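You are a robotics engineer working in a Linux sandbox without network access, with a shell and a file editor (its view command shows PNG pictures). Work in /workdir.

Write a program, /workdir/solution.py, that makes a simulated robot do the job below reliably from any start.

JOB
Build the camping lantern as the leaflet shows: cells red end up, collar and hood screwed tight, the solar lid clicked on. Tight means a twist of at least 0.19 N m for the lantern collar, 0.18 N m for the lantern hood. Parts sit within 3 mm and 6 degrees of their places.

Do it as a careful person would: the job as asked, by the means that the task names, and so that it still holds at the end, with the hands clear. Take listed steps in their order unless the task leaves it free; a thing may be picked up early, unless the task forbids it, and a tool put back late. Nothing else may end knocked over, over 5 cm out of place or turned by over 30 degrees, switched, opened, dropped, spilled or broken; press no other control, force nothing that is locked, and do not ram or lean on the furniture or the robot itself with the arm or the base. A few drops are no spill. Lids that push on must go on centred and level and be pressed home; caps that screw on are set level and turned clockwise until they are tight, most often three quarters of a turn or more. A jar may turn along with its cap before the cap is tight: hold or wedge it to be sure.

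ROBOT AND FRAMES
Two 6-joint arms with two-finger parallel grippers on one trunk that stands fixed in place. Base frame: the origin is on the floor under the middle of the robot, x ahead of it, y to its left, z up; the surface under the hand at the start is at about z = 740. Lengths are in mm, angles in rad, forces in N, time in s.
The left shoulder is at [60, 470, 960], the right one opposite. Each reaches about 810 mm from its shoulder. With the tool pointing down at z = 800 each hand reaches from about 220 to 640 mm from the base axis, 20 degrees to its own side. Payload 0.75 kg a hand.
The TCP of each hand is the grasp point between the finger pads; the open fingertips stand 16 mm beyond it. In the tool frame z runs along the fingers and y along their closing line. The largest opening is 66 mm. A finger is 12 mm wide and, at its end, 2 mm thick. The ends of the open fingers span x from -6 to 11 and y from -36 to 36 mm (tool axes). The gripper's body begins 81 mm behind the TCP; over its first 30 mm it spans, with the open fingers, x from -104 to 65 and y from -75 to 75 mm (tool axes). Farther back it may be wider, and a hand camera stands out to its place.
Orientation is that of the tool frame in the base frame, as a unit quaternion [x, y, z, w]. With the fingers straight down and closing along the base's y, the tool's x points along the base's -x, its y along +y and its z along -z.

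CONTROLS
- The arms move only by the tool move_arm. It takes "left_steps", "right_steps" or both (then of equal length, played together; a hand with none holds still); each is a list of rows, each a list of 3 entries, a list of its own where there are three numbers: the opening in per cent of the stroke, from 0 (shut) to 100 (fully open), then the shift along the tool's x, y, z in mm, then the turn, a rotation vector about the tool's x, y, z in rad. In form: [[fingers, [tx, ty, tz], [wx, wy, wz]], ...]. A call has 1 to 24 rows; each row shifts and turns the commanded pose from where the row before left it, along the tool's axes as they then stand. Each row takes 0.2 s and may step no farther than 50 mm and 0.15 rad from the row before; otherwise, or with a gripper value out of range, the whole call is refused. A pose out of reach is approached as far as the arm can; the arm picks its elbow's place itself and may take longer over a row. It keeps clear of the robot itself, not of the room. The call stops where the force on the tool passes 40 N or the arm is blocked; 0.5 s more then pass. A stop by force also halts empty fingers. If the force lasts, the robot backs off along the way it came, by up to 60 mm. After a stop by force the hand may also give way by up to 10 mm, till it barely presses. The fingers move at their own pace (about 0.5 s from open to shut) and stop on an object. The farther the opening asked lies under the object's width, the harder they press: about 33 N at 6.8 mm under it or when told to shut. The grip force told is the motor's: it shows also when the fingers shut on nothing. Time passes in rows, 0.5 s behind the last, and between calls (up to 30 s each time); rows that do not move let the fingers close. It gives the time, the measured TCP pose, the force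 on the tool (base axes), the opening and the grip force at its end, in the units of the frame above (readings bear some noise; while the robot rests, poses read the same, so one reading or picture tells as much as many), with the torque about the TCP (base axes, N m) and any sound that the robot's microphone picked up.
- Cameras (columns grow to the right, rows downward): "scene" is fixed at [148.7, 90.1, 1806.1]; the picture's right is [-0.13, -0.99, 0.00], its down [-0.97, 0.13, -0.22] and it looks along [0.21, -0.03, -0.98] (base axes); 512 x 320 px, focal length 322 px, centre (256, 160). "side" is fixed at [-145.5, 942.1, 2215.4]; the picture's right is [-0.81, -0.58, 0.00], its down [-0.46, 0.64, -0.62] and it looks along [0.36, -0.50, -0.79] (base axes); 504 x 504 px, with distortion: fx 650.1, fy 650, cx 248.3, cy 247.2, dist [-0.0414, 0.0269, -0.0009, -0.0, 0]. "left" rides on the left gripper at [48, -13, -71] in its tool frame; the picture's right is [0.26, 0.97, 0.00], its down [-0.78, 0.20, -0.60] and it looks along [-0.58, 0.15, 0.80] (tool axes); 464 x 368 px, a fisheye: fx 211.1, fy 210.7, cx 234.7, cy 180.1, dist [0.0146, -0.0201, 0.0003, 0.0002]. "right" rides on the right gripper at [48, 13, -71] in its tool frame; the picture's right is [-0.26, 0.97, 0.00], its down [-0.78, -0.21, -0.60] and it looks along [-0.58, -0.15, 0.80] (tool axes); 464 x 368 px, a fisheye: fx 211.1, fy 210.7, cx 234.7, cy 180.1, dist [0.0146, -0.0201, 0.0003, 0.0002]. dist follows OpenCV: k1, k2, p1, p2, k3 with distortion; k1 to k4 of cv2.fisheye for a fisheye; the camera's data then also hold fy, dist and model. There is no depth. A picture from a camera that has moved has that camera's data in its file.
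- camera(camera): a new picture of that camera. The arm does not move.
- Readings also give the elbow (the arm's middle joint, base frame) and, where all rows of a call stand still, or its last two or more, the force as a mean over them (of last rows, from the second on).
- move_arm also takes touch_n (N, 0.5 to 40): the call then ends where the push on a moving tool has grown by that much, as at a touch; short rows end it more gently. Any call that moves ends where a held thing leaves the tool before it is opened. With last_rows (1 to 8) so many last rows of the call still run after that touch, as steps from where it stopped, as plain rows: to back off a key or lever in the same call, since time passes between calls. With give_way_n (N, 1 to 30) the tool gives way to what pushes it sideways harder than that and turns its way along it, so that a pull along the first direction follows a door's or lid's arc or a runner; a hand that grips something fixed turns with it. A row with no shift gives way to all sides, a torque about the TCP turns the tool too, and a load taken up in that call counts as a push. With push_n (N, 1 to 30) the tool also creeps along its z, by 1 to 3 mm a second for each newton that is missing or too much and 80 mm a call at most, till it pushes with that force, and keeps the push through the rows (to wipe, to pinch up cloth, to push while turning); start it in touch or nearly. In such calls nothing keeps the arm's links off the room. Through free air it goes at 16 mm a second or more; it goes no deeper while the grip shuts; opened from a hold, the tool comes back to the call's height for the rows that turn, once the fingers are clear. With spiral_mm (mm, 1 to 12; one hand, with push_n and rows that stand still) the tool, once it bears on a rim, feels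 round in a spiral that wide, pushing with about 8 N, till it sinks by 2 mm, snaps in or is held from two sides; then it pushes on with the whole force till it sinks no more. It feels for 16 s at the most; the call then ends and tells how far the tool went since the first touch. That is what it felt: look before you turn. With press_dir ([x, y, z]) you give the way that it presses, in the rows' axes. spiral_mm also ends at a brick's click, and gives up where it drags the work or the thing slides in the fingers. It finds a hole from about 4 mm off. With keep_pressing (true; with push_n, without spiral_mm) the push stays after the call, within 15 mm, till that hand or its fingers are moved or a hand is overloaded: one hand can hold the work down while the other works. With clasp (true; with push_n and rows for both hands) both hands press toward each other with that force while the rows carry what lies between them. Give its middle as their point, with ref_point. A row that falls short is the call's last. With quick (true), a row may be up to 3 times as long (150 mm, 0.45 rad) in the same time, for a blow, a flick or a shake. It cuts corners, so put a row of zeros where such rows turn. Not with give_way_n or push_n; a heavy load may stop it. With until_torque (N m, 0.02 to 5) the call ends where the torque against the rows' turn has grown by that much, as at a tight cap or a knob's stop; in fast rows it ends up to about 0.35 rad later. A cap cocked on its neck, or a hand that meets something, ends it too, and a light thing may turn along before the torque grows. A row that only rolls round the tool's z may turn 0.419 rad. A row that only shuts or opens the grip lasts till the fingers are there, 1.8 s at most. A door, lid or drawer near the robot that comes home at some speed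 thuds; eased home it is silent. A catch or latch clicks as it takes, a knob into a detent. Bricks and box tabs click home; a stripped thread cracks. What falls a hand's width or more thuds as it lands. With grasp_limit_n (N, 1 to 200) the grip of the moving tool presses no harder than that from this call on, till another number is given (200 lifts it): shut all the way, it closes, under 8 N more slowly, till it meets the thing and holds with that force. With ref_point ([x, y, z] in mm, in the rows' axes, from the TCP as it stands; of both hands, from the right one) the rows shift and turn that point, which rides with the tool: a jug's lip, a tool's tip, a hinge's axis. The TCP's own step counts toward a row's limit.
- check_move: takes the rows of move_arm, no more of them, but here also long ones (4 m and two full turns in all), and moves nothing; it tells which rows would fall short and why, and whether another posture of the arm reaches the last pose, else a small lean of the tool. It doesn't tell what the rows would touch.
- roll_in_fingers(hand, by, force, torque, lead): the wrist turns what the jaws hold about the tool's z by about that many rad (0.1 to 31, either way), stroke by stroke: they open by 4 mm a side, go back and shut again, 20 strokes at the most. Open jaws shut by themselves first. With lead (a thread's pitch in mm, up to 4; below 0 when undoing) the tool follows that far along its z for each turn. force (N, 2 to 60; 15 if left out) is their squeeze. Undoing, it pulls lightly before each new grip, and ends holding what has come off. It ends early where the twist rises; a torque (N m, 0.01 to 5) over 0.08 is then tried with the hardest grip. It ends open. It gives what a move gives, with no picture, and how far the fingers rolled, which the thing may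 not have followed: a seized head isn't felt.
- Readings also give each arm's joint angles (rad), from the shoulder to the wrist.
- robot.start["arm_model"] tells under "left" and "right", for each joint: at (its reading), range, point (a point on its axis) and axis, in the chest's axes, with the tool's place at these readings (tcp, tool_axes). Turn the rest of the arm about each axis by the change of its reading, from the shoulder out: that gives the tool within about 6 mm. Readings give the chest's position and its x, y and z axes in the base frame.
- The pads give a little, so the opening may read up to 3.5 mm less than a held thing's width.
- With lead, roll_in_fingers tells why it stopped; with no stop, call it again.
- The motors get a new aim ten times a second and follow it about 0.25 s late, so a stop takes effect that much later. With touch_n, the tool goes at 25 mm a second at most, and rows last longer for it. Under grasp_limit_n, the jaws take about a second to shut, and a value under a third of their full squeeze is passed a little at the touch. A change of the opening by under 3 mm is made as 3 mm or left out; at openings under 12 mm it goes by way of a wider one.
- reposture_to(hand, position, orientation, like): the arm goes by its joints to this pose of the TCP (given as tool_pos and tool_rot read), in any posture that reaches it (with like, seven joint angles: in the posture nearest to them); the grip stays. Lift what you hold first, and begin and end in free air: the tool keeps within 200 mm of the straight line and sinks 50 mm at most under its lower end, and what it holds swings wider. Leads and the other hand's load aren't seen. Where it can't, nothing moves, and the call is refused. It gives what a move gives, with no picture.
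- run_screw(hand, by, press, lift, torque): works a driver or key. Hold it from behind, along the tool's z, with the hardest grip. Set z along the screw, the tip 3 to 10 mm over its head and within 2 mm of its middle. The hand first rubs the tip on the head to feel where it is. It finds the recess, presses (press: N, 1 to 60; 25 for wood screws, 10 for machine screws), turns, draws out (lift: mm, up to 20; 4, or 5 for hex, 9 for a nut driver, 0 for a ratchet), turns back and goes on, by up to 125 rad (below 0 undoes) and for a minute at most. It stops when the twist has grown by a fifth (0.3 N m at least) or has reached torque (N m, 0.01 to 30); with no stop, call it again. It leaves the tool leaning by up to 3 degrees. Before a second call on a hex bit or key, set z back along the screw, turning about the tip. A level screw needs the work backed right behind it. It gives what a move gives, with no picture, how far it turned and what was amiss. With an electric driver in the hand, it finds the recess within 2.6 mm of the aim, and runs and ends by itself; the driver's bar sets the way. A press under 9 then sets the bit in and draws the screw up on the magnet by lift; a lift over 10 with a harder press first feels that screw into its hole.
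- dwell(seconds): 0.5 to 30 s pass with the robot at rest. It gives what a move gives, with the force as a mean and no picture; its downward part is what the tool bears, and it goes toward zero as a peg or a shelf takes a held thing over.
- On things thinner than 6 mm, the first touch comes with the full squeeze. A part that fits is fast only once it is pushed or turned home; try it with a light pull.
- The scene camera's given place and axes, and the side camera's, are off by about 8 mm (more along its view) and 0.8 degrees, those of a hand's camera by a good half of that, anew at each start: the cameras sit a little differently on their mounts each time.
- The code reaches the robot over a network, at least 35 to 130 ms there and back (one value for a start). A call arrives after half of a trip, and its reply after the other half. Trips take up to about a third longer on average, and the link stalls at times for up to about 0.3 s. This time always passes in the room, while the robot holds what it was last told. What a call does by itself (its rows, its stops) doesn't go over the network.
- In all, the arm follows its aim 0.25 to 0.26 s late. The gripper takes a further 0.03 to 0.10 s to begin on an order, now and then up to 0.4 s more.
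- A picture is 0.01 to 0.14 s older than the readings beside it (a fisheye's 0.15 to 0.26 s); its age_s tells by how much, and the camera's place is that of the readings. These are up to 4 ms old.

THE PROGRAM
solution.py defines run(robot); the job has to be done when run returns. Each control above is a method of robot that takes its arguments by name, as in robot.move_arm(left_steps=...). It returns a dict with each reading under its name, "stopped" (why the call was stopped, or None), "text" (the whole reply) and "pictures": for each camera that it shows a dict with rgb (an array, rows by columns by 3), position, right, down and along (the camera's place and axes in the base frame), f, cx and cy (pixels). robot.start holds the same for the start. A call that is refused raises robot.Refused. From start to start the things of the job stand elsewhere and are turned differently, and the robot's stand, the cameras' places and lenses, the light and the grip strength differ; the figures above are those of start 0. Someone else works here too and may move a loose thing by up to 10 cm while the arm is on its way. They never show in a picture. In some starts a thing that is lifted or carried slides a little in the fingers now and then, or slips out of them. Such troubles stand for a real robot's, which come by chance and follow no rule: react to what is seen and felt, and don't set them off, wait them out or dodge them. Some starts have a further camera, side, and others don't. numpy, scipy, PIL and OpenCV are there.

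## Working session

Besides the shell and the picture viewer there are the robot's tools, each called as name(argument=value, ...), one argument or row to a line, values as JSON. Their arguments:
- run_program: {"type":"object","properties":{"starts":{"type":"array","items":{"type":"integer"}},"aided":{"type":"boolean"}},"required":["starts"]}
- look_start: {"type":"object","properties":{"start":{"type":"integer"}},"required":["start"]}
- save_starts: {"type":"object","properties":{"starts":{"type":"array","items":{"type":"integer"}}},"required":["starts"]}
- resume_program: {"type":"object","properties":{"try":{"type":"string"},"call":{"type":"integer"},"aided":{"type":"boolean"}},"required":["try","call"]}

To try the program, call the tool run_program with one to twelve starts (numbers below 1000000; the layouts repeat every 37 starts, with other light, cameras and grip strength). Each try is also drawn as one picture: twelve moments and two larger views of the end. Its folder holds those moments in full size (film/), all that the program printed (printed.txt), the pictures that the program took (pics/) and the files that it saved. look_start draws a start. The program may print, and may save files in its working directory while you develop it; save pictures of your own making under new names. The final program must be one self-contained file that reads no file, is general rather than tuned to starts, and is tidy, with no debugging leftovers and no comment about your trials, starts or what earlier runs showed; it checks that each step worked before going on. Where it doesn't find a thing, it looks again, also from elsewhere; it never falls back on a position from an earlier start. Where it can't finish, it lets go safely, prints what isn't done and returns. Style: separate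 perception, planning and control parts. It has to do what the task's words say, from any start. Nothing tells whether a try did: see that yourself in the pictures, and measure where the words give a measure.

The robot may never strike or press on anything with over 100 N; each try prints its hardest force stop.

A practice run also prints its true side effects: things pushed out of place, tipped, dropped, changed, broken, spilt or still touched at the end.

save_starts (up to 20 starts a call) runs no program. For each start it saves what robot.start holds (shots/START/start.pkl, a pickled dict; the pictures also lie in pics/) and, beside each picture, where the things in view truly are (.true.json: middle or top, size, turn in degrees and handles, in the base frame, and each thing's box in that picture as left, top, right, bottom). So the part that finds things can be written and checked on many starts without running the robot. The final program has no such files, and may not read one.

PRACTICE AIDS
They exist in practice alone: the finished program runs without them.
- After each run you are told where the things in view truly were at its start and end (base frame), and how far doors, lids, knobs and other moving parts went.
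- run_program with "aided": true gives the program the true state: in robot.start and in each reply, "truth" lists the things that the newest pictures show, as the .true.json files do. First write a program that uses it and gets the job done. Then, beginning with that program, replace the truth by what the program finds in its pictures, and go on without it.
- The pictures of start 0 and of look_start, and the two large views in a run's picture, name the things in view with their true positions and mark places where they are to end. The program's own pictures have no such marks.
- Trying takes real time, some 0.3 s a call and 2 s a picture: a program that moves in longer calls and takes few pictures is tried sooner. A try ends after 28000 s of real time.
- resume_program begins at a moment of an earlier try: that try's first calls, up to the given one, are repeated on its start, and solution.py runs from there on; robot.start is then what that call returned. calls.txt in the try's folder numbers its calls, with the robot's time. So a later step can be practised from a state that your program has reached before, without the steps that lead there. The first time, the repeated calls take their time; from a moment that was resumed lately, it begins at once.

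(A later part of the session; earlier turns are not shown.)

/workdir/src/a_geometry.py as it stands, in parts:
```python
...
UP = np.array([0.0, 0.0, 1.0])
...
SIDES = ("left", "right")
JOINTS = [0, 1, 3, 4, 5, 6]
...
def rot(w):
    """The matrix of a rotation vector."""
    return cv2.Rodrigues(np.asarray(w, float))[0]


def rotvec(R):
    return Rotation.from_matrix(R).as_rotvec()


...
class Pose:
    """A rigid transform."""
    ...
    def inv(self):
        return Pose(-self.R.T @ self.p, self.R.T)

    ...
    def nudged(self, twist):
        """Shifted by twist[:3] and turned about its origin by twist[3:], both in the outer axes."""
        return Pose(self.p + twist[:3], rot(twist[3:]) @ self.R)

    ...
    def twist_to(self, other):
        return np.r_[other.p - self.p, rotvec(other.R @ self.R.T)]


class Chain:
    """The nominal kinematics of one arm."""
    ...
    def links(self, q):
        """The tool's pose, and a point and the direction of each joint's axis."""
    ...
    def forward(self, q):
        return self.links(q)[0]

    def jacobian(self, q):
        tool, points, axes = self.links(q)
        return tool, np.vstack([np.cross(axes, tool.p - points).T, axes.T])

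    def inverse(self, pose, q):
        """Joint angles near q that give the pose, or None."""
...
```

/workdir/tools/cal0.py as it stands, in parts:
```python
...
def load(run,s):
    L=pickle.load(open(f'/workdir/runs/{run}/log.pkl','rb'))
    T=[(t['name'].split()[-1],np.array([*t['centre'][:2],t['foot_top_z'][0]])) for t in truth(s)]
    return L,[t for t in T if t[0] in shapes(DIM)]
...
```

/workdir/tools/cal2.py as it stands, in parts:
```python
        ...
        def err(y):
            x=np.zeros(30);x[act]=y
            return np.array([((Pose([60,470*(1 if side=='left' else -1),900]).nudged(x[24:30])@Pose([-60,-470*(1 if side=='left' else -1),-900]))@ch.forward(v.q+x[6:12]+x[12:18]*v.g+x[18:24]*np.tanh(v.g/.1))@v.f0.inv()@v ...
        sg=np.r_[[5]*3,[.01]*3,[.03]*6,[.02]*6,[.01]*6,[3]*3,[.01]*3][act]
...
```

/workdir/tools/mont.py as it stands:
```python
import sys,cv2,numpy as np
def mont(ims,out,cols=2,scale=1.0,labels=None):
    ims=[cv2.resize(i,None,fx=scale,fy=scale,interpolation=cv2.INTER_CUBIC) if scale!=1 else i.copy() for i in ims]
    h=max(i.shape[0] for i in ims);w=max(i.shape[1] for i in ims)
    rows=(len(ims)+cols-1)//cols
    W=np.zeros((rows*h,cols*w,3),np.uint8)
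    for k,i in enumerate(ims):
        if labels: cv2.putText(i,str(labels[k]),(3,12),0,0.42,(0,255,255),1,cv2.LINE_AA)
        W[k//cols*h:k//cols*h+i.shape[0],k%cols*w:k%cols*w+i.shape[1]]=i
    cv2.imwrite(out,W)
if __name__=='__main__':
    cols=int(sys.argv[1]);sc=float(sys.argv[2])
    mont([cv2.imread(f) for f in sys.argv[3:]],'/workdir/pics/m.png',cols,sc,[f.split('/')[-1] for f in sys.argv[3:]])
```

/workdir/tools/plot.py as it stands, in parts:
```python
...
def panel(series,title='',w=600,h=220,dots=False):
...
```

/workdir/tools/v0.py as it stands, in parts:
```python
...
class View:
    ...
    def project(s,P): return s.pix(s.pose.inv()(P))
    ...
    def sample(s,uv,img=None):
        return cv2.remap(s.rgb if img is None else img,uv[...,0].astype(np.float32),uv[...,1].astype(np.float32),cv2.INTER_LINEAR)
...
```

View /workdir/pics/m.png

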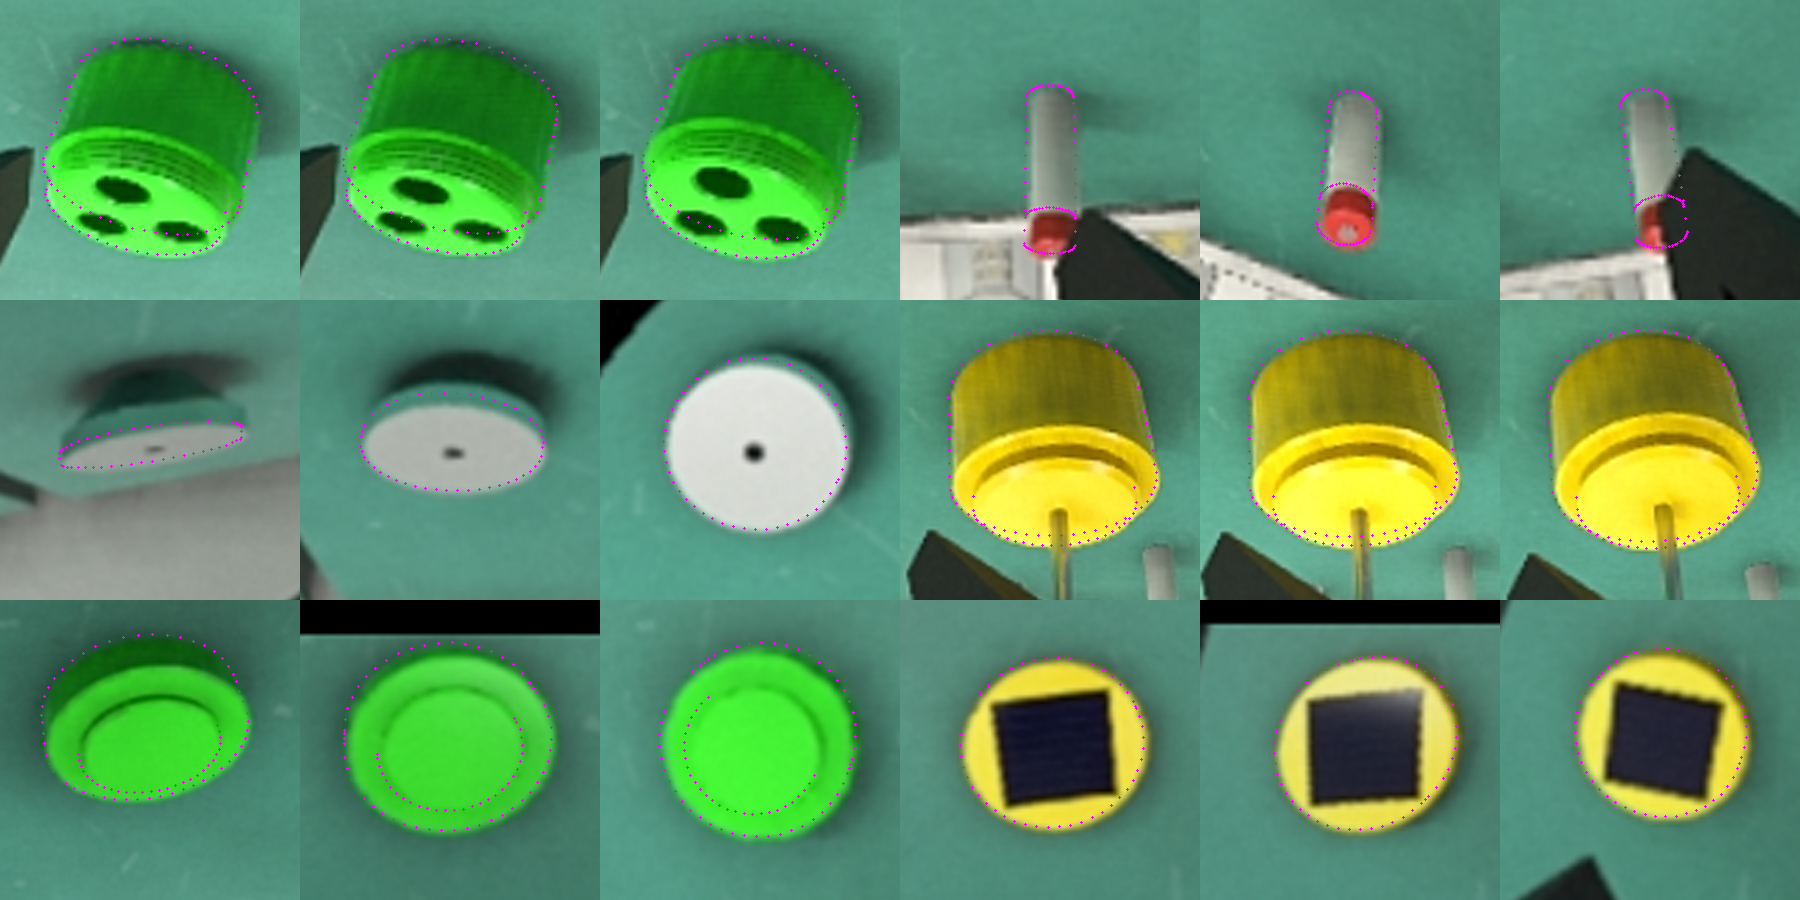

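```bash
cd /workdir
cd tools && cat > lag.py <<'E'
from v0 import *
st=pickle.load(open('/workdir/shots/0/start.pkl','rb'))
def grav(ch,q):
    tool,P,A=ch.links(q)
    com=[(1,(P[1]+P[2])/2,.8),(2,P[2]*.6+P[4]*.4,.35),(3,P[2]*.15+P[4]*.85,.4),(4,P[5]*.5+P[4]*.5,.15),(5,tool([-10,0,-100]),.6)]
    return np.array([sum(np.cross(c-P[j],-UP*9.81*m)@A[j] for k,c,m in com if k>=j) for j in range(6)])/1000
from plot import panel
ser=[[] for j in range(6)]
for run in ('005_start0','005_start37','005_start74'):
  L=pickle.load(open(f'/workdir/runs/{run}/log.pkl','rb'))
  for side in SIDES:
    ch=Chain(st,side);R=[l for l in L if l[1]==side and l[0]=='r'];X=[]
    for a,b in zip(R,R[1:]):
        q=np.array(b[3][side+'_joint angles'])[JOINTS];A=Pose(*a[4:6]);B=Pose(*b[4:6])
        qc=ch.inverse(B,q);q0=ch.inverse(B.nudged(B.twist_to(A)*.15),q)
        if qc is None or q0 is None or abs(qc-q).max()>.06: break
        X.append((qc-q,grav(ch,q),qc-q0))
    X=np.array(X);print(run,side,len(X))
    out=[]
    for j in range(6):
        m=abs(X[:,2,j])>.01;g=X[m,1,j];s=np.sign(X[m,2,j]);A=np.c_[g,s]
        c=np.linalg.lstsq(A,X[m,0,j]*1000,rcond=None)[0];out.append(f"{c[0]:.1f}g{c[1]:+.1f}s ({np.std(A@c-X[m,0,j]*1000):.1f})")
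        ser[j].append((g,X[m,0,j]*1000))
    print('   ',' | '.join(out))
mont([panel(s,str(j),500,250,True) for j,s in enumerate(ser)],'/workdir/pics/m.png',3)
E
python3 lag.py; sed -e "s/@v.f0.inv()@v.t@mount.nudged/@v.f0.inv()@v.nom@mount.inv()@mount.nudged/" -e "s/for name,act in \[.*/for name,act in [('off+shift',list(range(12))+[24,25,26]),('+grav',list(range(18))+[24,25,26]),('all',range(30))]:/" cal2.py > cal2b.py; python3 cal2b.py
```

```text
005_start0 left 35
    0.0g+3.1s (2.8) | -1.6g+10.4s (3.5) | 0.5g+6.3s (7.2) | -1.3g+4.7s (7.4) | 5.5g-1.2s (4.9) | -64.1g+5.5s (6.5)
005_start0 right 44
    0.0g+1.8s (3.0) | -0.3g+8.5s (5.4) | 0.7g+6.4s (7.4) | -25.3g-2.2s (7.7) | -28.6g-2.2s (6.7) | -65.8g+6.1s (6.9)
005_start37 left 35
    0.0g+4.6s (3.5) | -1.1g+9.1s (3.2) | -0.4g+6.7s (5.1) | -52.3g+5.8s (4.4) | 8.8g+0.9s (3.9) | 213.1g+7.0s (4.9)
005_start37 right 44
    0.0g+2.7s (3.3) | -0.6g+8.1s (5.9) | 1.0g+5.0s (6.4) | -13.9g-2.6s (9.4) | -26.6g-1.5s (6.5) | -154.1g+6.6s (8.4)
005_start74 left 44
    0.0g+4.0s (3.0) | -1.1g+9.0s (5.7) | -0.7g+6.3s (7.3) | 21.0g+0.9s (15.4) | 6.1g+1.0s (5.2) | 393.4g+3.7s (9.0)
005_start74 right 44
    0.0g+2.8s (3.5) | -0.3g+6.5s (6.7) | 0.6g+4.4s (7.8) | -13.1g-1.1s (8.9) | -33.6g-0.4s (6.7) | 67.5g+4.9s (7.8)
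left mount [ 48.15 -13.22 -70.62] [-0.54374685 -0.41890113  1.26534935] [0.33394422 0.23357843 0.1797184 ]
off+shift cost 79 [0.65 0.38 0.55] [0.09 0.13 0.06]
+grav cost 74 [0.68 0.37 0.51] [0.08 0.12 0.06]
    mount [ 3.  -1.7 -0.9] [-0.23  0.16 -0.04] off [-0.96 -0.16  0.94  2.64 -0.46  1.11] deg/Nm [ 0.    0.01 -0.08 -0.22  0.2  -0.02] bl [0. 0. 0. 0. 0. 0.] [1.2 2.8 4.1] [0. 0. 0.]
all cost 61 [0.59 0.32 0.54] [0.06 0.13 0.06]
    mount [ 3.  -1.4 -0.8] [-0.18  0.13 -0.04] off [-0.86  0.12  0.84  2.69 -0.44  1.14] deg/Nm [ 0.    0.   -0.1  -0.47  0.13  0.  ] bl [ 0.    0.01  0.08  0.08  0.05 -0.  ] [0.9 2.8 3.7] [ 0.02 -0.3   0.09]
right mount [ 47.17  13.12 -70.26] [-0.44616876 -0.58299736  1.7599005 ] [0.41248554 0.45214866 0.26596635]
off+shift cost 92 [0.72 0.4  0.7 ] [0.07 0.17 0.04]
+grav cost 80 [0.67 0.37 0.71] [0.08 0.14 0.04]
    mount [-1.4  0.7  6.3] [-0.22 -0.39 -0.25] off [-0.27 -0.54  1.52  1.04  2.13 -2.56] deg/Nm [-0.    0.01 -0.23 -0.18  0.02 -0.14] bl [0. 0. 0. 0. 0. 0.] [10.4 -1.8 -0.1] [0. 0. 0.]
all cost 61 [0.56 0.34 0.56] [0.06 0.11 0.04]
    mount [-1.7  1.3  6.7] [-0.13 -0.35 -0.19] off [-0.21 -0.49  1.23  0.92  2.02 -2.58] deg/Nm [ 0.    0.02 -0.16 -0.21  0.06 -0.01] bl [ 0.   -0.05  0.11  0.04  0.01 -0.01] [10.7 -2.1  1.5] [ 0.2   0.21 -0.02]
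```

View /workdir/pics/m.png

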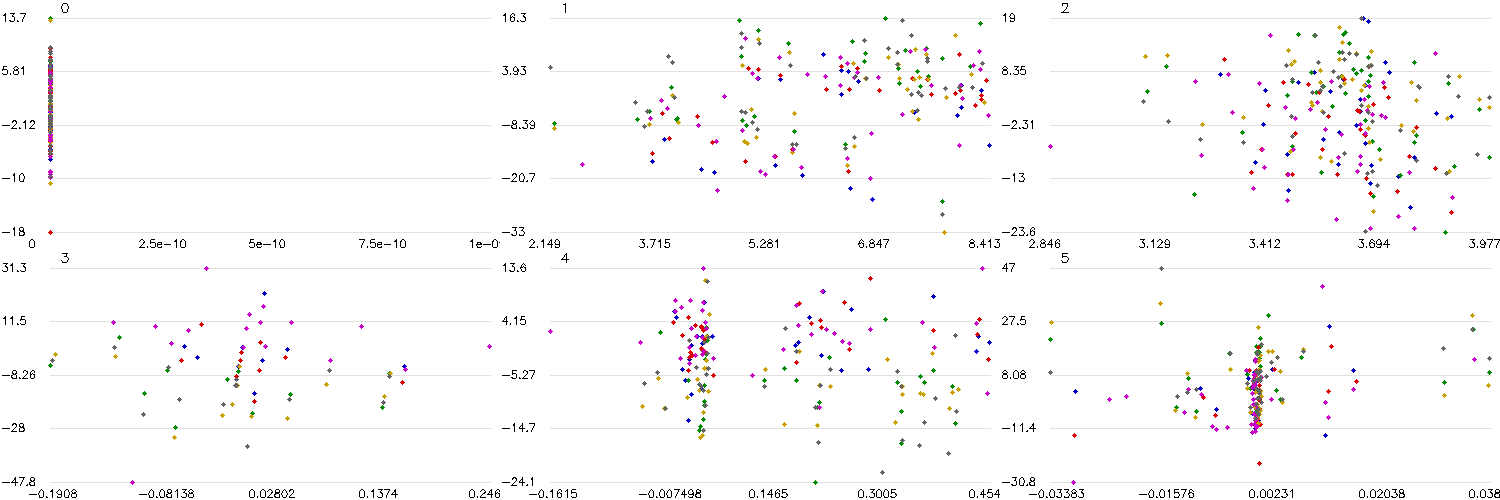

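```bash
cd /workdir/tools && cat > lag2.py <<'E'
from v0 import *
st=pickle.load(open('/workdir/shots/0/start.pkl','rb'))
np.set_printoptions(suppress=True,linewidth=200)
for run in ('005_start0','005_start37'):
  L=pickle.load(open(f'/workdir/runs/{run}/log.pkl','rb'))
  for side in SIDES:
    ch=Chain(st,side);R=[l for l in L if l[1]==side and l[0]=='r'];X=[]
    for a,b in zip(R,R[1:]):
        q=np.array(b[3][side+'_joint angles'])[JOINTS];A=Pose(*a[4:6]);B=Pose(*b[4:6])
        qc=ch.inverse(B,q);q0=ch.inverse(B.nudged(B.twist_to(A)*.15),q)
        if qc is None or q0 is None or abs(qc-q).max()>.06: break
        X.append((B,q,qc,qc-q0))
    def f(x):
        E=ch.tool.nudged(x[:6])@ch.tool.inv()
        return np.concatenate([(np.linalg.solve(ch.jacobian(qc)[1],B.twist_to(E@B))+qc-q-np.sign(d)*x[6:])*(abs(d)>.015) for B,q,qc,d in X])*1000
    r=least_squares(f,np.zeros(12),loss='soft_l1',x_scale=[1]*3+[.001]*9)
    print(side,r.x[:3].round(1),(r.x[3:]*1000).round(1),r.fun.reshape(-1,6).std(0).round(1),Rotation.from_matrix(ch.tool.nudged(r.x[:6]).R).as_quat().round(4))
    tw=np.array([(lambda m:np.r_[m.p,rotvec(m.R)*1000])(Pose(l[3][side+'_tool_pos'],Rotation.from_quat(l[3][side+'_tool_rot']).as_matrix()).inv()@View(l[2]).pose) for l in R])
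    print(tw.mean(0).round(2),tw.std(0).round(2))
for s in range(6):
    d=pickle.load(open(f'/workdir/shots/{s}/start.pkl','rb'));print(d['left_tool_rot'],d['right_tool_rot'],(np.array(d['arm_model']['left']['at'])/(2*np.pi/4096)).round(2),(np.array(d['left_joint angles'])/(2*np.pi/4096)).round(1))
E
python3 lag2.py
cd ..; python3 - <<'E'
head=open('src/a_geometry.py').read()
open('solution.py','w').write(head+'''
import pickle
def run(robot):
    o=robot.check_move(left_steps=[[100,[0,0,0],[0,0,0]]]);print(o)
    o=robot.check_move(left_steps=[[100,[-500,0,0],[0,0,0]]]);print(o)
    ch=Chain(robot.start,'left');q=ch.at.copy();aim=ch.forward(q);log=[]
    def go(q1,n=1,tag=None):
        nonlocal q,aim
        rows=[]
        for t in np.linspace(0,1,n+1)[1:]:
            p=ch.forward(q+(q1-q)*t);d=aim.inv()@p;aim=p;rows.append([100,d.p.tolist(),rotvec(d.R).tolist()])
        q=q1;o=robot.move_arm(left_steps=rows);log.append((tag,q.copy(),o));return o
    for i in range(3): print(go(q,3)['left_tool_pos'])
    robot.move_arm(right_steps=[[100,[0,-30,0],[0,0,0]]]*8)
    go(ch.inverse(Pose([320,0,900],rot(UP*-1.05)@np.diag([-1.,1,-1])),q),12)
    for j in range(6):
        for sg,n in ((1,20),(-1,40),(1,40),(-1,20)):
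            for i in range(n): go(q+np.eye(6)[j]*sg*(.0015 if j==1 else .001),1,j)
    o=robot.move_arm(left_steps=[[100,[-30,0,0],[0,0,0]]]*5);print(o['text'],o['stopped'])
    pickle.dump(log,open('log.pkl','wb'))
''')
E
```

```text
left [ 1.1 -0.7 -2.6] [ 1.5  4.9 -0.4  2.7  9.4  6.9  4.5 -0.7  6.2] [2.1 4.  5.9 2.1 3.5 7.1] [ 0.0014  0.9999  0.007  -0.0114]
[  47.84  -12.34  -70.61 -543.75 -418.49 1265.04] [0.35 0.24 0.16 0.83 1.07 0.9 ]
right [-0.6 -0.4  1.4] [ 2.7  6.   4.5  2.1  7.6  5.8 -0.6 -1.4  7. ] [2.1 4.6 6.4 3.9 4.9 5. ] [-0.0057  0.9999 -0.0076 -0.0103]
[  48.88   13.27  -70.28 -448.3  -583.08 1760.04] [0.6  0.68 0.25 1.02 0.93 0.75]
left [ 0.5 -0.7 -2.6] [-1.9  7.4  3.2  4.   8.   8.8  5.8  0.1  7.2] [2.9 3.2 4.3 3.1 3.2 5.2] [-0.0004  0.9999  0.0053 -0.0126]
[  47.89  -13.13  -70.66 -543.22 -419.63 1264.15] [0.35 0.24 0.18 1.25 1.06 0.89]
right [-0.6  0.7  2.1] [ 5.8  8.   2.4  2.6  7.1  5.8 -2.   0.   8.2] [3.1 5.5 5.9 4.2 4.8 6.8] [-0.0046  0.9999 -0.006  -0.0113]
[  47.4    12.94  -70.03 -446.94 -582.53 1759.46] [0.39 0.51 0.26 1.27 1.4  0.88]
[0.001, 1.0, 0.006, -0.009] [-0.003, 1.0, -0.009, -0.007] [ 442.59    8.99    0.   1035.27    1.25 1018.54  440.55] [ 442.6    9.1    0.  1035.2    1.3 1018.3  440. ]
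[0.002, 1.0, 0.008, -0.006] [-0.002, 1.0, -0.008, -0.006] [581.4  142.34   0.   921.37   0.57 997.49 578.22] [581.5 142.1   0.  921.8   1.3 998.1 578.2]
[0.002, 1.0, 0.007, -0.008] [-0.003, 1.0, -0.009, -0.006] [463.19  92.5    0.   988.16   0.11 982.01 460.34] [462.8  91.9   0.  987.6   0.  981.8 460.9]
[0.001, 1.0, 0.006, -0.008] [-0.003, 1.0, -0.01, -0.007] [ 426.32  -62.92    0.   1068.72    0.46 1054.95  424.5 ] [ 426.3  -62.6    0.  1068.5    0.  1054.8  424.4]
[0.002, 1.0, 0.009, -0.007] [-0.002, 1.0, -0.007, -0.008] [ 594.49  211.85    0.11  802.02    0.8  1049.15  591.53] [ 595.2  211.9    0.   801.8    1.3 1048.9  591.9]
[0.001, 1.0, 0.008, -0.009] [-0.003, 1.0, -0.009, -0.005] [471.61 125.84   0.   941.4    0.23 996.69 469.33] [472.  126.5   0.  940.7   0.  996.8 470. ]
```

run_program(
  starts=[0],
  aided=true,
)

```text
start 0: the program ran to its end; ended at 606 s after 728 calls; force stops 0; side effects: none; picture: runs/006_start0/film.png
truly, at the start (base frame, mm): lantern foot middle [426.0, 98.0, 760.0], turned 64.0 degrees; lantern cell middle [396.0, 352.0, 769.0], turned -61.0 degrees; lantern cell middle [602.0, 178.0, 765.0], turned -147.0 degrees; lantern cell middle [569.0, 252.0, 765.0], turned 102.0 degrees; lamp tower middle [297.0, 344.0, 760.0], turned -165.0 degrees; lantern globe middle [372.0, -134.0, 770.0], turned -122.0 degrees; mirror cone middle [633.0, -249.0, 749.0], turned 179.0 degrees; lantern collar middle [458.0, 212.0, 793.0], turned -109.0 degrees; lantern hood middle [485.0, -124.0, 749.0], turned 18.0 degrees; solar lid middle [382.0, -266.0, 745.0], turned 106.0 degrees
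truly, at the end (base frame, mm): lantern foot middle [426.0, 98.0, 760.0], turned 64.0 degrees; lantern cell middle [396.0, 352.0, 769.0], turned -61.0 degrees; lantern cell middle [602.0, 178.0, 765.0], turned -147.0 degrees; lantern cell middle [569.0, 252.0, 765.0], turned 102.0 degrees; lamp tower middle [297.0, 344.0, 760.0], turned -165.0 degrees; lantern globe middle [372.0, -134.0, 770.0], turned -122.0 degrees; mirror cone middle [633.0, -249.0, 749.0], turned 179.0 degrees; lantern collar middle [458.0, 212.0, 793.0], turned -109.0 degrees; lantern hood middle [485.0, -124.0, 749.0], turned 18.0 degrees; solar lid middle [382.0, -266.0, 745.0], turned 106.0 degrees; green solar torch middle [340.0, -565.0, 764.0], turned -90.0 degrees; lantern leaflet middle [737.0, 133.0, 873.0], turned -91.0 degrees; torch box lid flap middle [353.0, -687.0, 741.0], turned to -0.0 degrees (shut 90.0, open 0.0)
truly, parts that move: torch box lid flap turns from 90 (shut) to 0 (open) degrees: -0 at the start, -0 to -0 on the way, -0 at the end
ed; short by 303.0 mm and 0.0 rad; no clear posture reaches the last pose from here)', 'truth': [{'name': 'lantern foot', 'centre': [426.0, 98.0, 760.0], 'size': [58.0, 58.0, 40.0], 'yaw': 64.0, 'tilt': 0, 'foot_top_z': [740.0, 780.0]}, {'name': 'lantern cell', 'centre': [396.0, 352.0, 769.0], 'size': [14.0, 14.0, 50.0], 'yaw': -61.0, 'tilt': 0, 'foot_top_z': [744.0, 794.0]}, {'name': 'lantern cell', 'centre': [602.0, 178.0, 765.0], 'size': [14.0, 14.0, 50.0], 'yaw': -147.0, 'tilt': 0, 'foot_top_z': [740.0, 790.0]}, {'name': 'lantern cell', 'centre': [569.0, 252.0, 765.0], 'size': [14.0, 14.0, 50.0], 'yaw': 102.0, 'tilt': 0, 'foot_top_z': [740.0, 790.0]}, {'name': 'lamp tower', 'centre': [297.0, 344.0, 760.0], 'size': [18.0, 21.0, 40.0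], 'yaw': -165.0, 'tilt': 0, 'foot_top_z': [740.0, 780.0]}, {'name': 'lantern globe', 'centre': [372.0, -134.0, 770.0], 'size': [54.0, 53.0, 60.0], 'yaw': -122.0, 'tilt': 0, 'foot_top_z': [740.0, 800.0]}, {'name': 'mirror cone', 'centre': [633.0, -249.0, 749.0], 'size': [55.0, 52.0, 18.0], 'yaw': 179.0, 'tilt': 0, 'foot_top_z': [740.0, 758.0]}, {'name': 'lantern collar', 'centre': [458.0, 212.0, 793.0], 'size': [58.0, 58.0, 106.0], 'yaw': -109.0, 'tilt': 0, 'foot_top_z': [740.0, 846.0]}, {'name': 'lantern hood', 'centre': [485.0, -124.0, 749.0], 'size': [58.0, 58.0, 18.0], 'yaw': 18.0, 'tilt': 0, 'foot_top_z': [740.0, 758.0]}, {'name': 'solar lid', 'centre': [382.0, -266.0, 745.0], 'size': [53.0, 53.0, 10.0], 'yaw': 106.0, 'tilt': 0, 'foot_top_z': [740.0, 750.0]}], 'pictures': {}}
[339.1, 244.3, 1050.1]
[339.1, 244.3, 1050.2]
[339.1, 244.3, 1050.2]
time_s: 606.2
left_tool_pos: [346.2, -43.4, 898.2]
left_tool_rot: [0.497, 0.868, 0.007, 0.0]
left_ft_force: [-2.2, 4.0, 0.8]
left_moment: [-0.01, 0.0, 0.04]
left_finger_gap: 66.1
left_finger_force: 0.0
left_joint angles: [1.066, 1.1, 0.0, 0.286, -0.012, 1.763, 0.023]
left_elbow: [201.9, 212.0, 1043.0]
left hand out of reach, approached as far as the arm can: row 2 (row 2: the arm is stretched; short by 10.0 mm and 0.0 rad)
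right_tool_pos: [335.4, -351.1, 1034.0]
right_tool_rot: [-0.004, 1.0, -0.004, -0.007]
right_ft_force: [-0.9, -0.9, 0.3]
right_moment: [0.0, 0.0, -0.01]
right_finger_gap: 66.1
right_finger_force: 0.0
right_joint angles: [0.408, -0.18, 0.0, 1.857, 0.0, 1.482, 0.4]
right_elbow: [64.0, -468.0, 1265.9]
left joints allow a turn about the tool's z of: [2.967, -2.967]
chest position: [0.1, -0.0, 960.0]
chest axes: [[1.0, 0.0, 0.0], [0.0, 1.0, 0.0], [0.0, 0.0, 1.0]] None
```

```bash
cd /workdir/tools; cut -c1-250 ../runs/006_start0/printed.txt | head -2; python3 - <<'E'
from v0 import *
from plot import panel
st=pickle.load(open('/workdir/shots/0/start.pkl','rb'));ch=Chain(st,'left')
L=pickle.load(open('/workdir/runs/006_start0/log.pkl','rb'))[4:]
qc=np.array([l[1] for l in L]);qm=np.array([np.array(l[2]['left_joint angles'])[JOINTS] for l in L])
qm=np.round(qm/(2*np.pi/4096))*2*np.pi/4096
e=np.array([np.array(l[2]['left_tool_pos'])-ch.forward(q).p for l,q in zip(L,qm)]);print(e.mean(0),e.std(0))
ims=[]
for j in range(6):
    s=slice(120*j,120*j+120);J=ch.jacobian(qc[120*j])[1][:3,j]
    pm=np.array([l[2]['left_tool_pos'] for l in L[s]]);qp=(pm-pm[0])@J/max(J@J,1e4)+qm[120*j,j]
    ims+=[panel([(x-qc[120*j,j])*1000 for x in (qc[s,j],qm[s,j],qp)],'q%d'%j,700,190),panel([(qc-qm)[:,j]*1000],'lag',700,190)]
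mont(ims,'/workdir/pics/m.png',2)
E
```

```text
{'stopped': None, 'text': 'every row is in reach', 'every row is in reach': '', 'truth': [{'name': 'lantern foot', 'centre': [426.0, 98.0, 760.0], 'size': [58.0, 58.0, 40.0], 'yaw': 64.0, 'tilt': 0, 'foot_top_z': [740.0, 780.0]}, {'name': 'lantern ce
{'stopped': None, 'text': 'left hand would fall short: row 1 (row 1: the arm is stretched; short by 303.0 mm and 0.0 rad; no clear posture reaches the last pose from here)', 'left hand would fall short': 'row 1 (row 1: the arm is stretched; short by 
[-0.11521464  0.07728493 -0.07248956] [0.28501129 0.25862542 0.43053595]
```

View /workdir/pics/m.png

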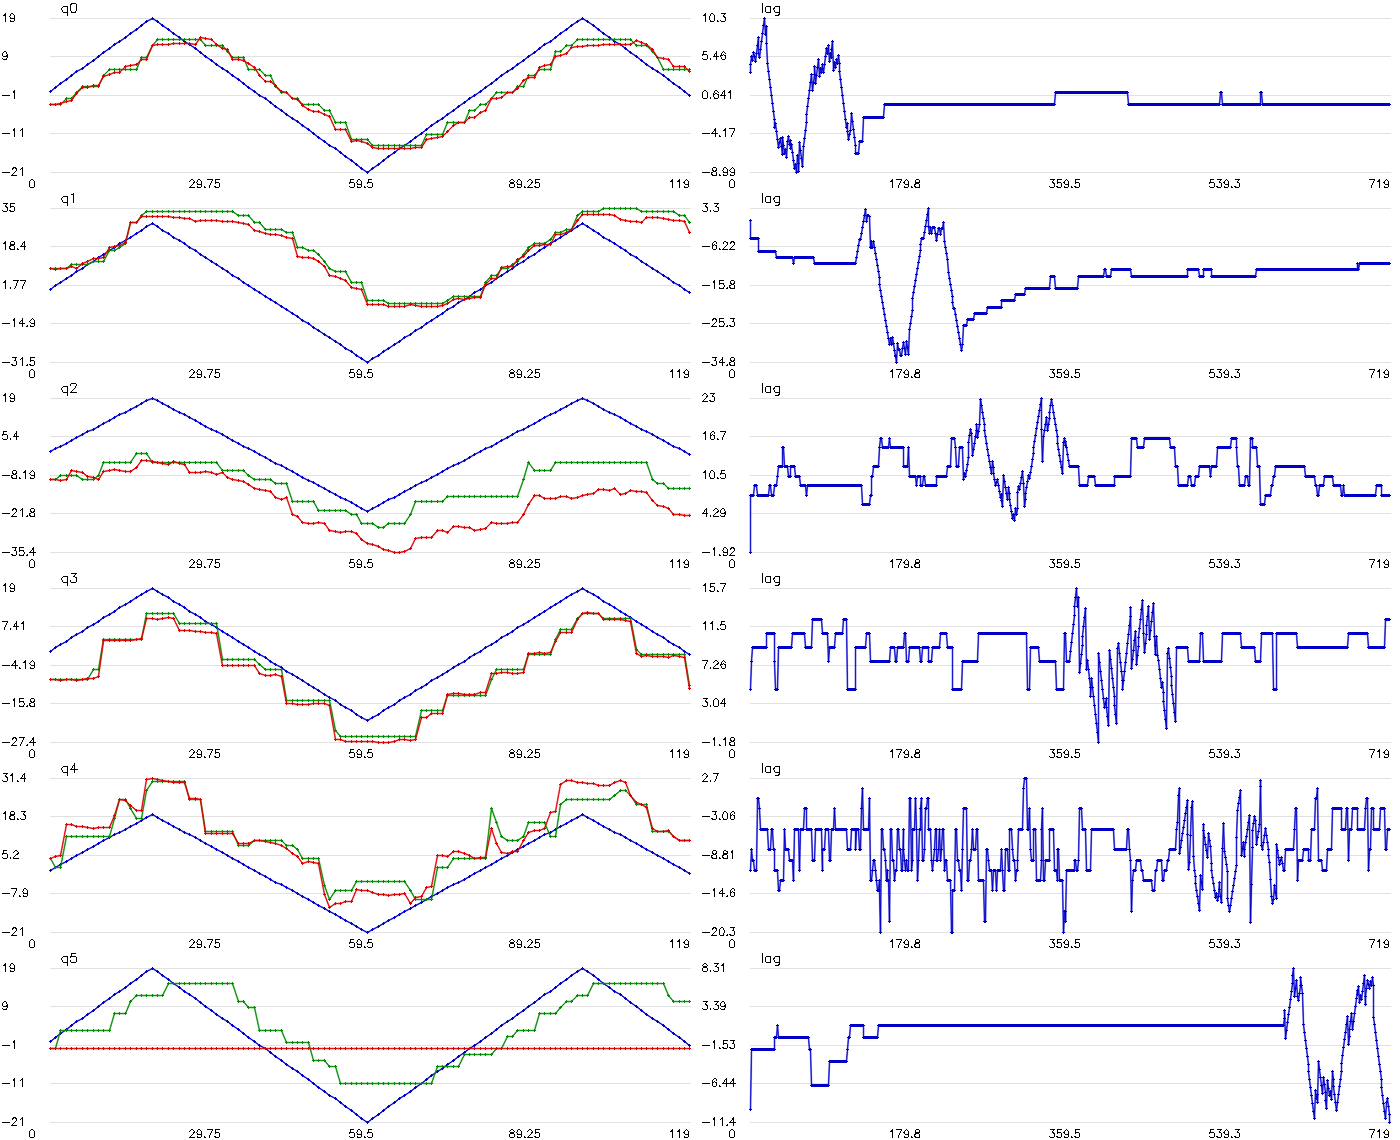

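```bash
cd /workdir/tools && python3 - <<'E'
from v0 import *
from plot import panel
st=pickle.load(open('/workdir/shots/0/start.pkl','rb'));ch=Chain(st,'left')
L=pickle.load(open('/workdir/runs/006_start0/log.pkl','rb'))[4:]
qc=np.array([l[1] for l in L])
e=np.array([np.array(l[2]['left_tool_pos'])-ch.forward(q).p for l,q in zip(L,qc)])@rot(UP*-1.06)
F=np.array([l[2]['left_ft_force'] for l in L])@rot(UP*-1.06);M=np.array([l[2]['left_moment'] for l in L])
t=np.diff([l[2]['time_s'] for l in L])
mont([panel([e[:,0],e[:,1]],'radial, tang err',1500,250),panel([e[:,2]],'z',1500,200),panel(list(F.T),'F',1500,200),panel([M[:,2]],'Mz',1500,150),panel([e[620:,0],e[620:,2]+5],'radial,z',1500,200)],'/workdir/pics/m.png',1)
E
```

```text
(no output)
```

View /workdir/pics/m.png

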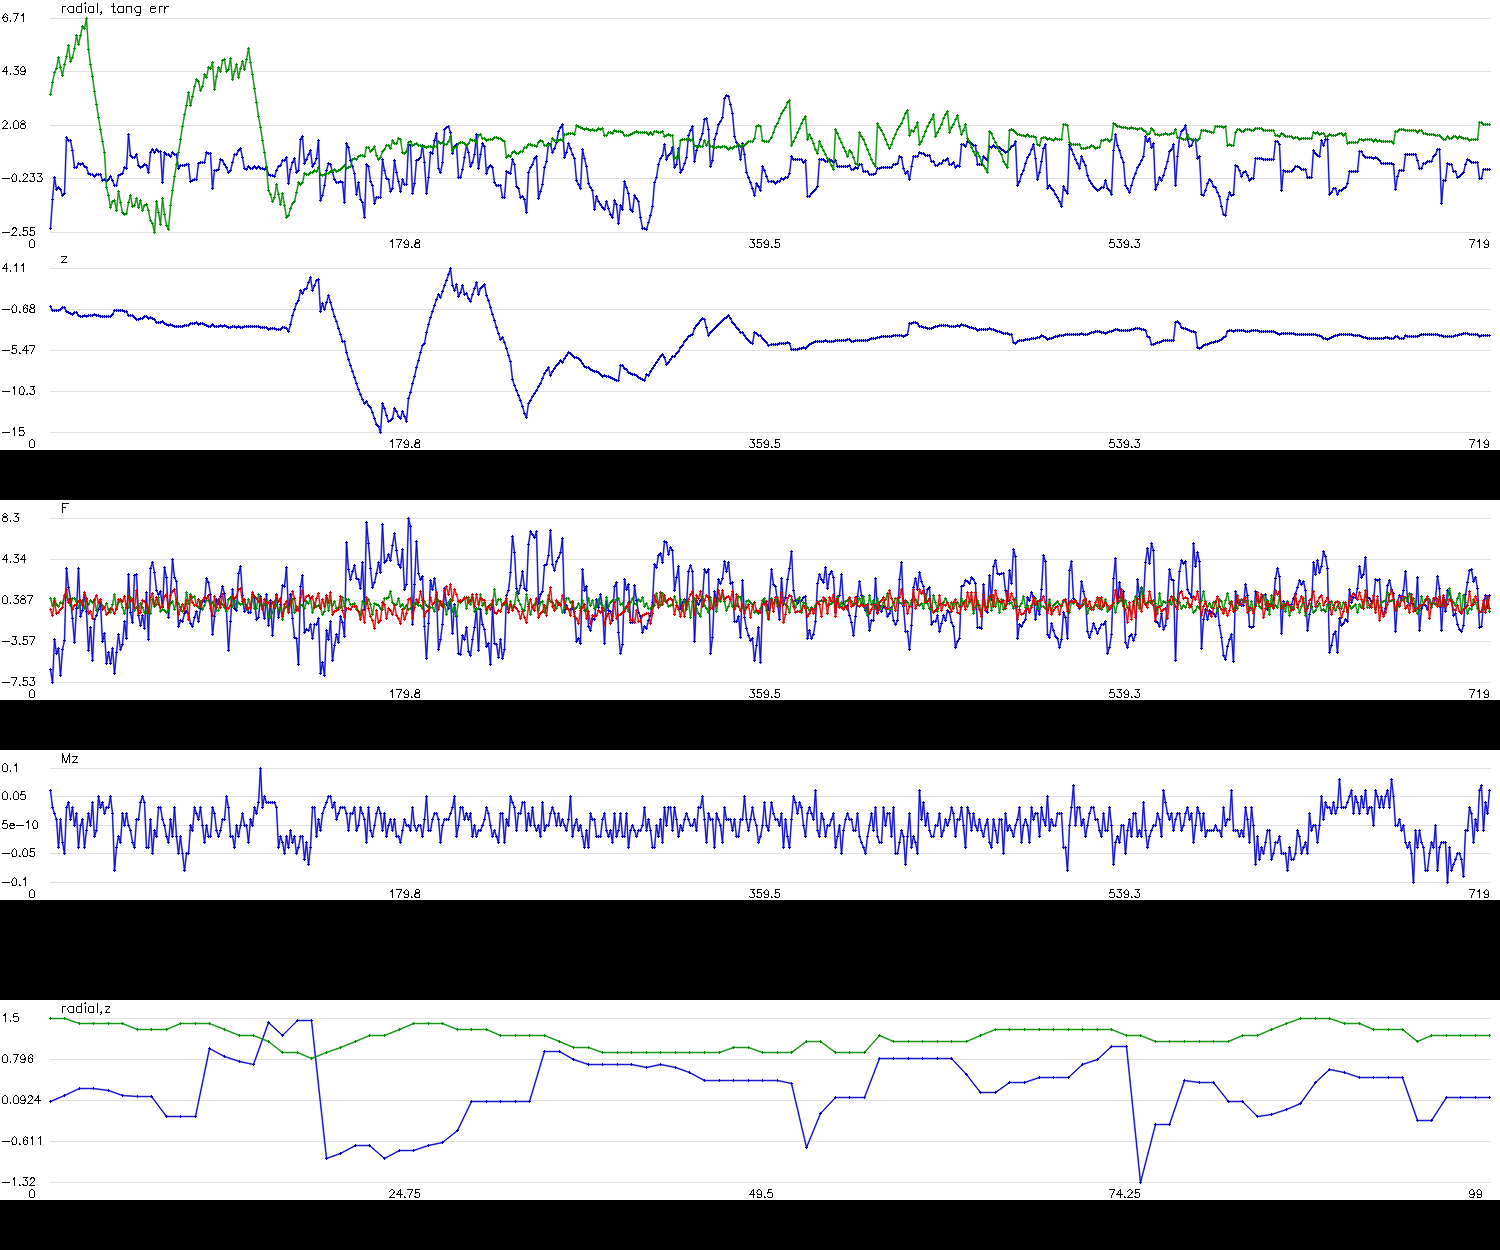

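```bash
cd /workdir
cd tools; python3 - <<'E'
from v0 import *
L=pickle.load(open('/workdir/runs/005_start37/log.pkl','rb'))
F=[l for l in L if l[0]=='f' and l[1]=='left']
print([l[3]['left_finger_gap'] for l in F])
ims=[]
for i in (0,2,3,5):
    im=(255*(F[i][2]['rgb'][...,::-1]/255)**.55).astype(np.uint8);im=cv2.resize(im,None,fx=2,fy=2,interpolation=cv2.INTER_CUBIC)
    for x in range(0,464,50):
        for y in range(100,368,50): cv2.drawMarker(im,(2*x,2*y),(0,0,255),0,6);cv2.putText(im,f'{x},{y}',(2*x+3,2*y-3),0,.3,(0,0,255))
    ims.append(im[190:])
mont(ims,'/workdir/pics/m.png',2)
E
```

```text
[66.0, 53.0, 40.0, 26.0, 12.9, 0.0]
```

View /workdir/pics/m.png

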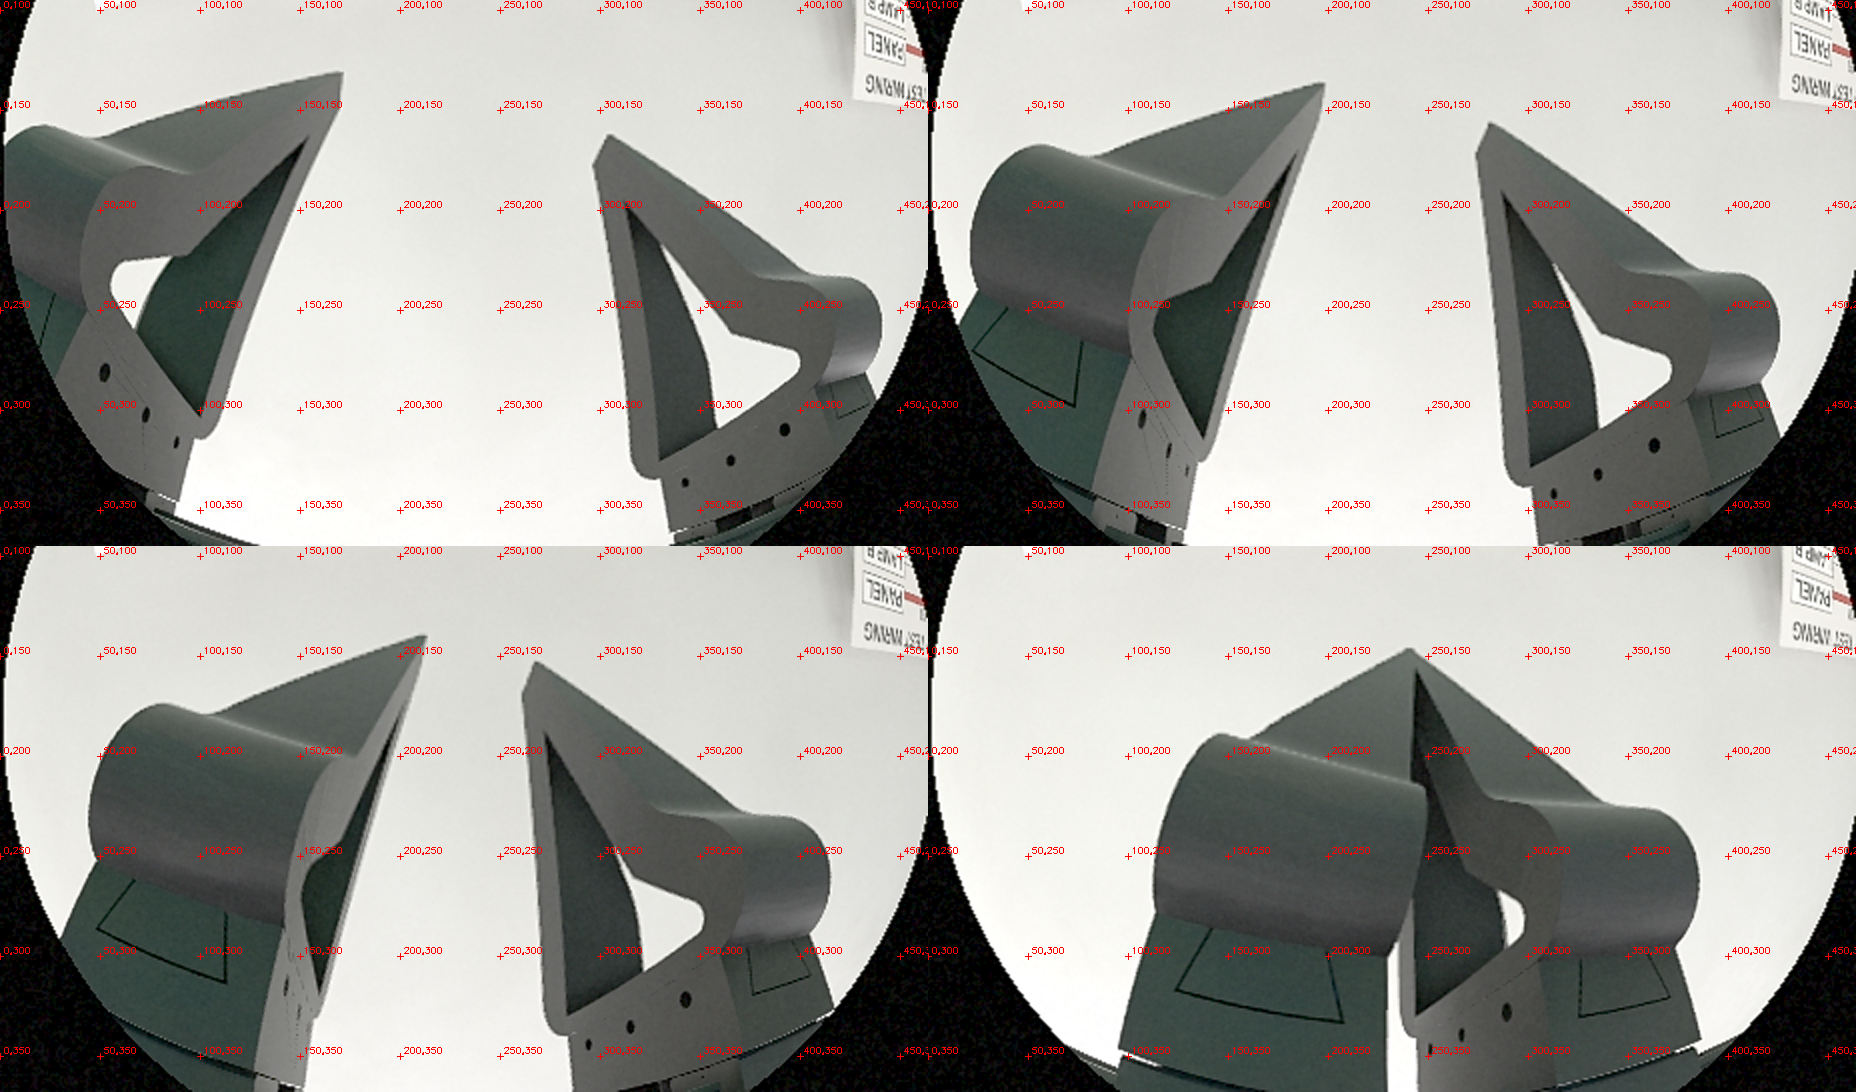

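```bash
cd /workdir/tools; python3 - <<'E'
from v0 import *
L=pickle.load(open('/workdir/runs/005_start37/log.pkl','rb'))
ims=[]
for side,m,x in (('left',Pose([48.15,-13.22,-70.62],rot([-0.54374685,-0.41890113,1.26534935])),np.r_[3,-1.4,-.8,np.radians([-.18,.13,-.04])]),('right',Pose([47.17,13.12,-70.26],rot([-0.44616876,-0.58299736,1.7599005])),np.r_[-1.7,1.3,6.7,np.radians([-.13,-.35,-.19])])):
  F=[l for l in L if l[0]=='f' and l[1]==side]
  v=View(F[0][2]);v.pose=m.nudged(x);gap=F[0][3][side+'_finger_gap']
  for sg in (1,-1):
    X,Z=np.meshgrid(np.arange(-30,40,1/6),np.arange(-80,25,1/6))
    uv=v.project(np.stack([X,0*X+sg*gap/2,Z],-1));im=(255*(v.sample(uv,v.raw)[...,::-1]/255)**.55).astype(np.uint8)
    for a in range(-30,40,10):
        for b in range(-80,25,10): p=((a+30)*6,(b+80)*6);cv2.drawMarker(im,p,(0,0,255),0,6);cv2.putText(im,f'{a},{b}',(p[0]+3,p[1]-3),0,.3,(0,0,255))
    ims.append(im)
mont(ims,'/workdir/pics/m.png',4)
E
```

```text
(no output)
```

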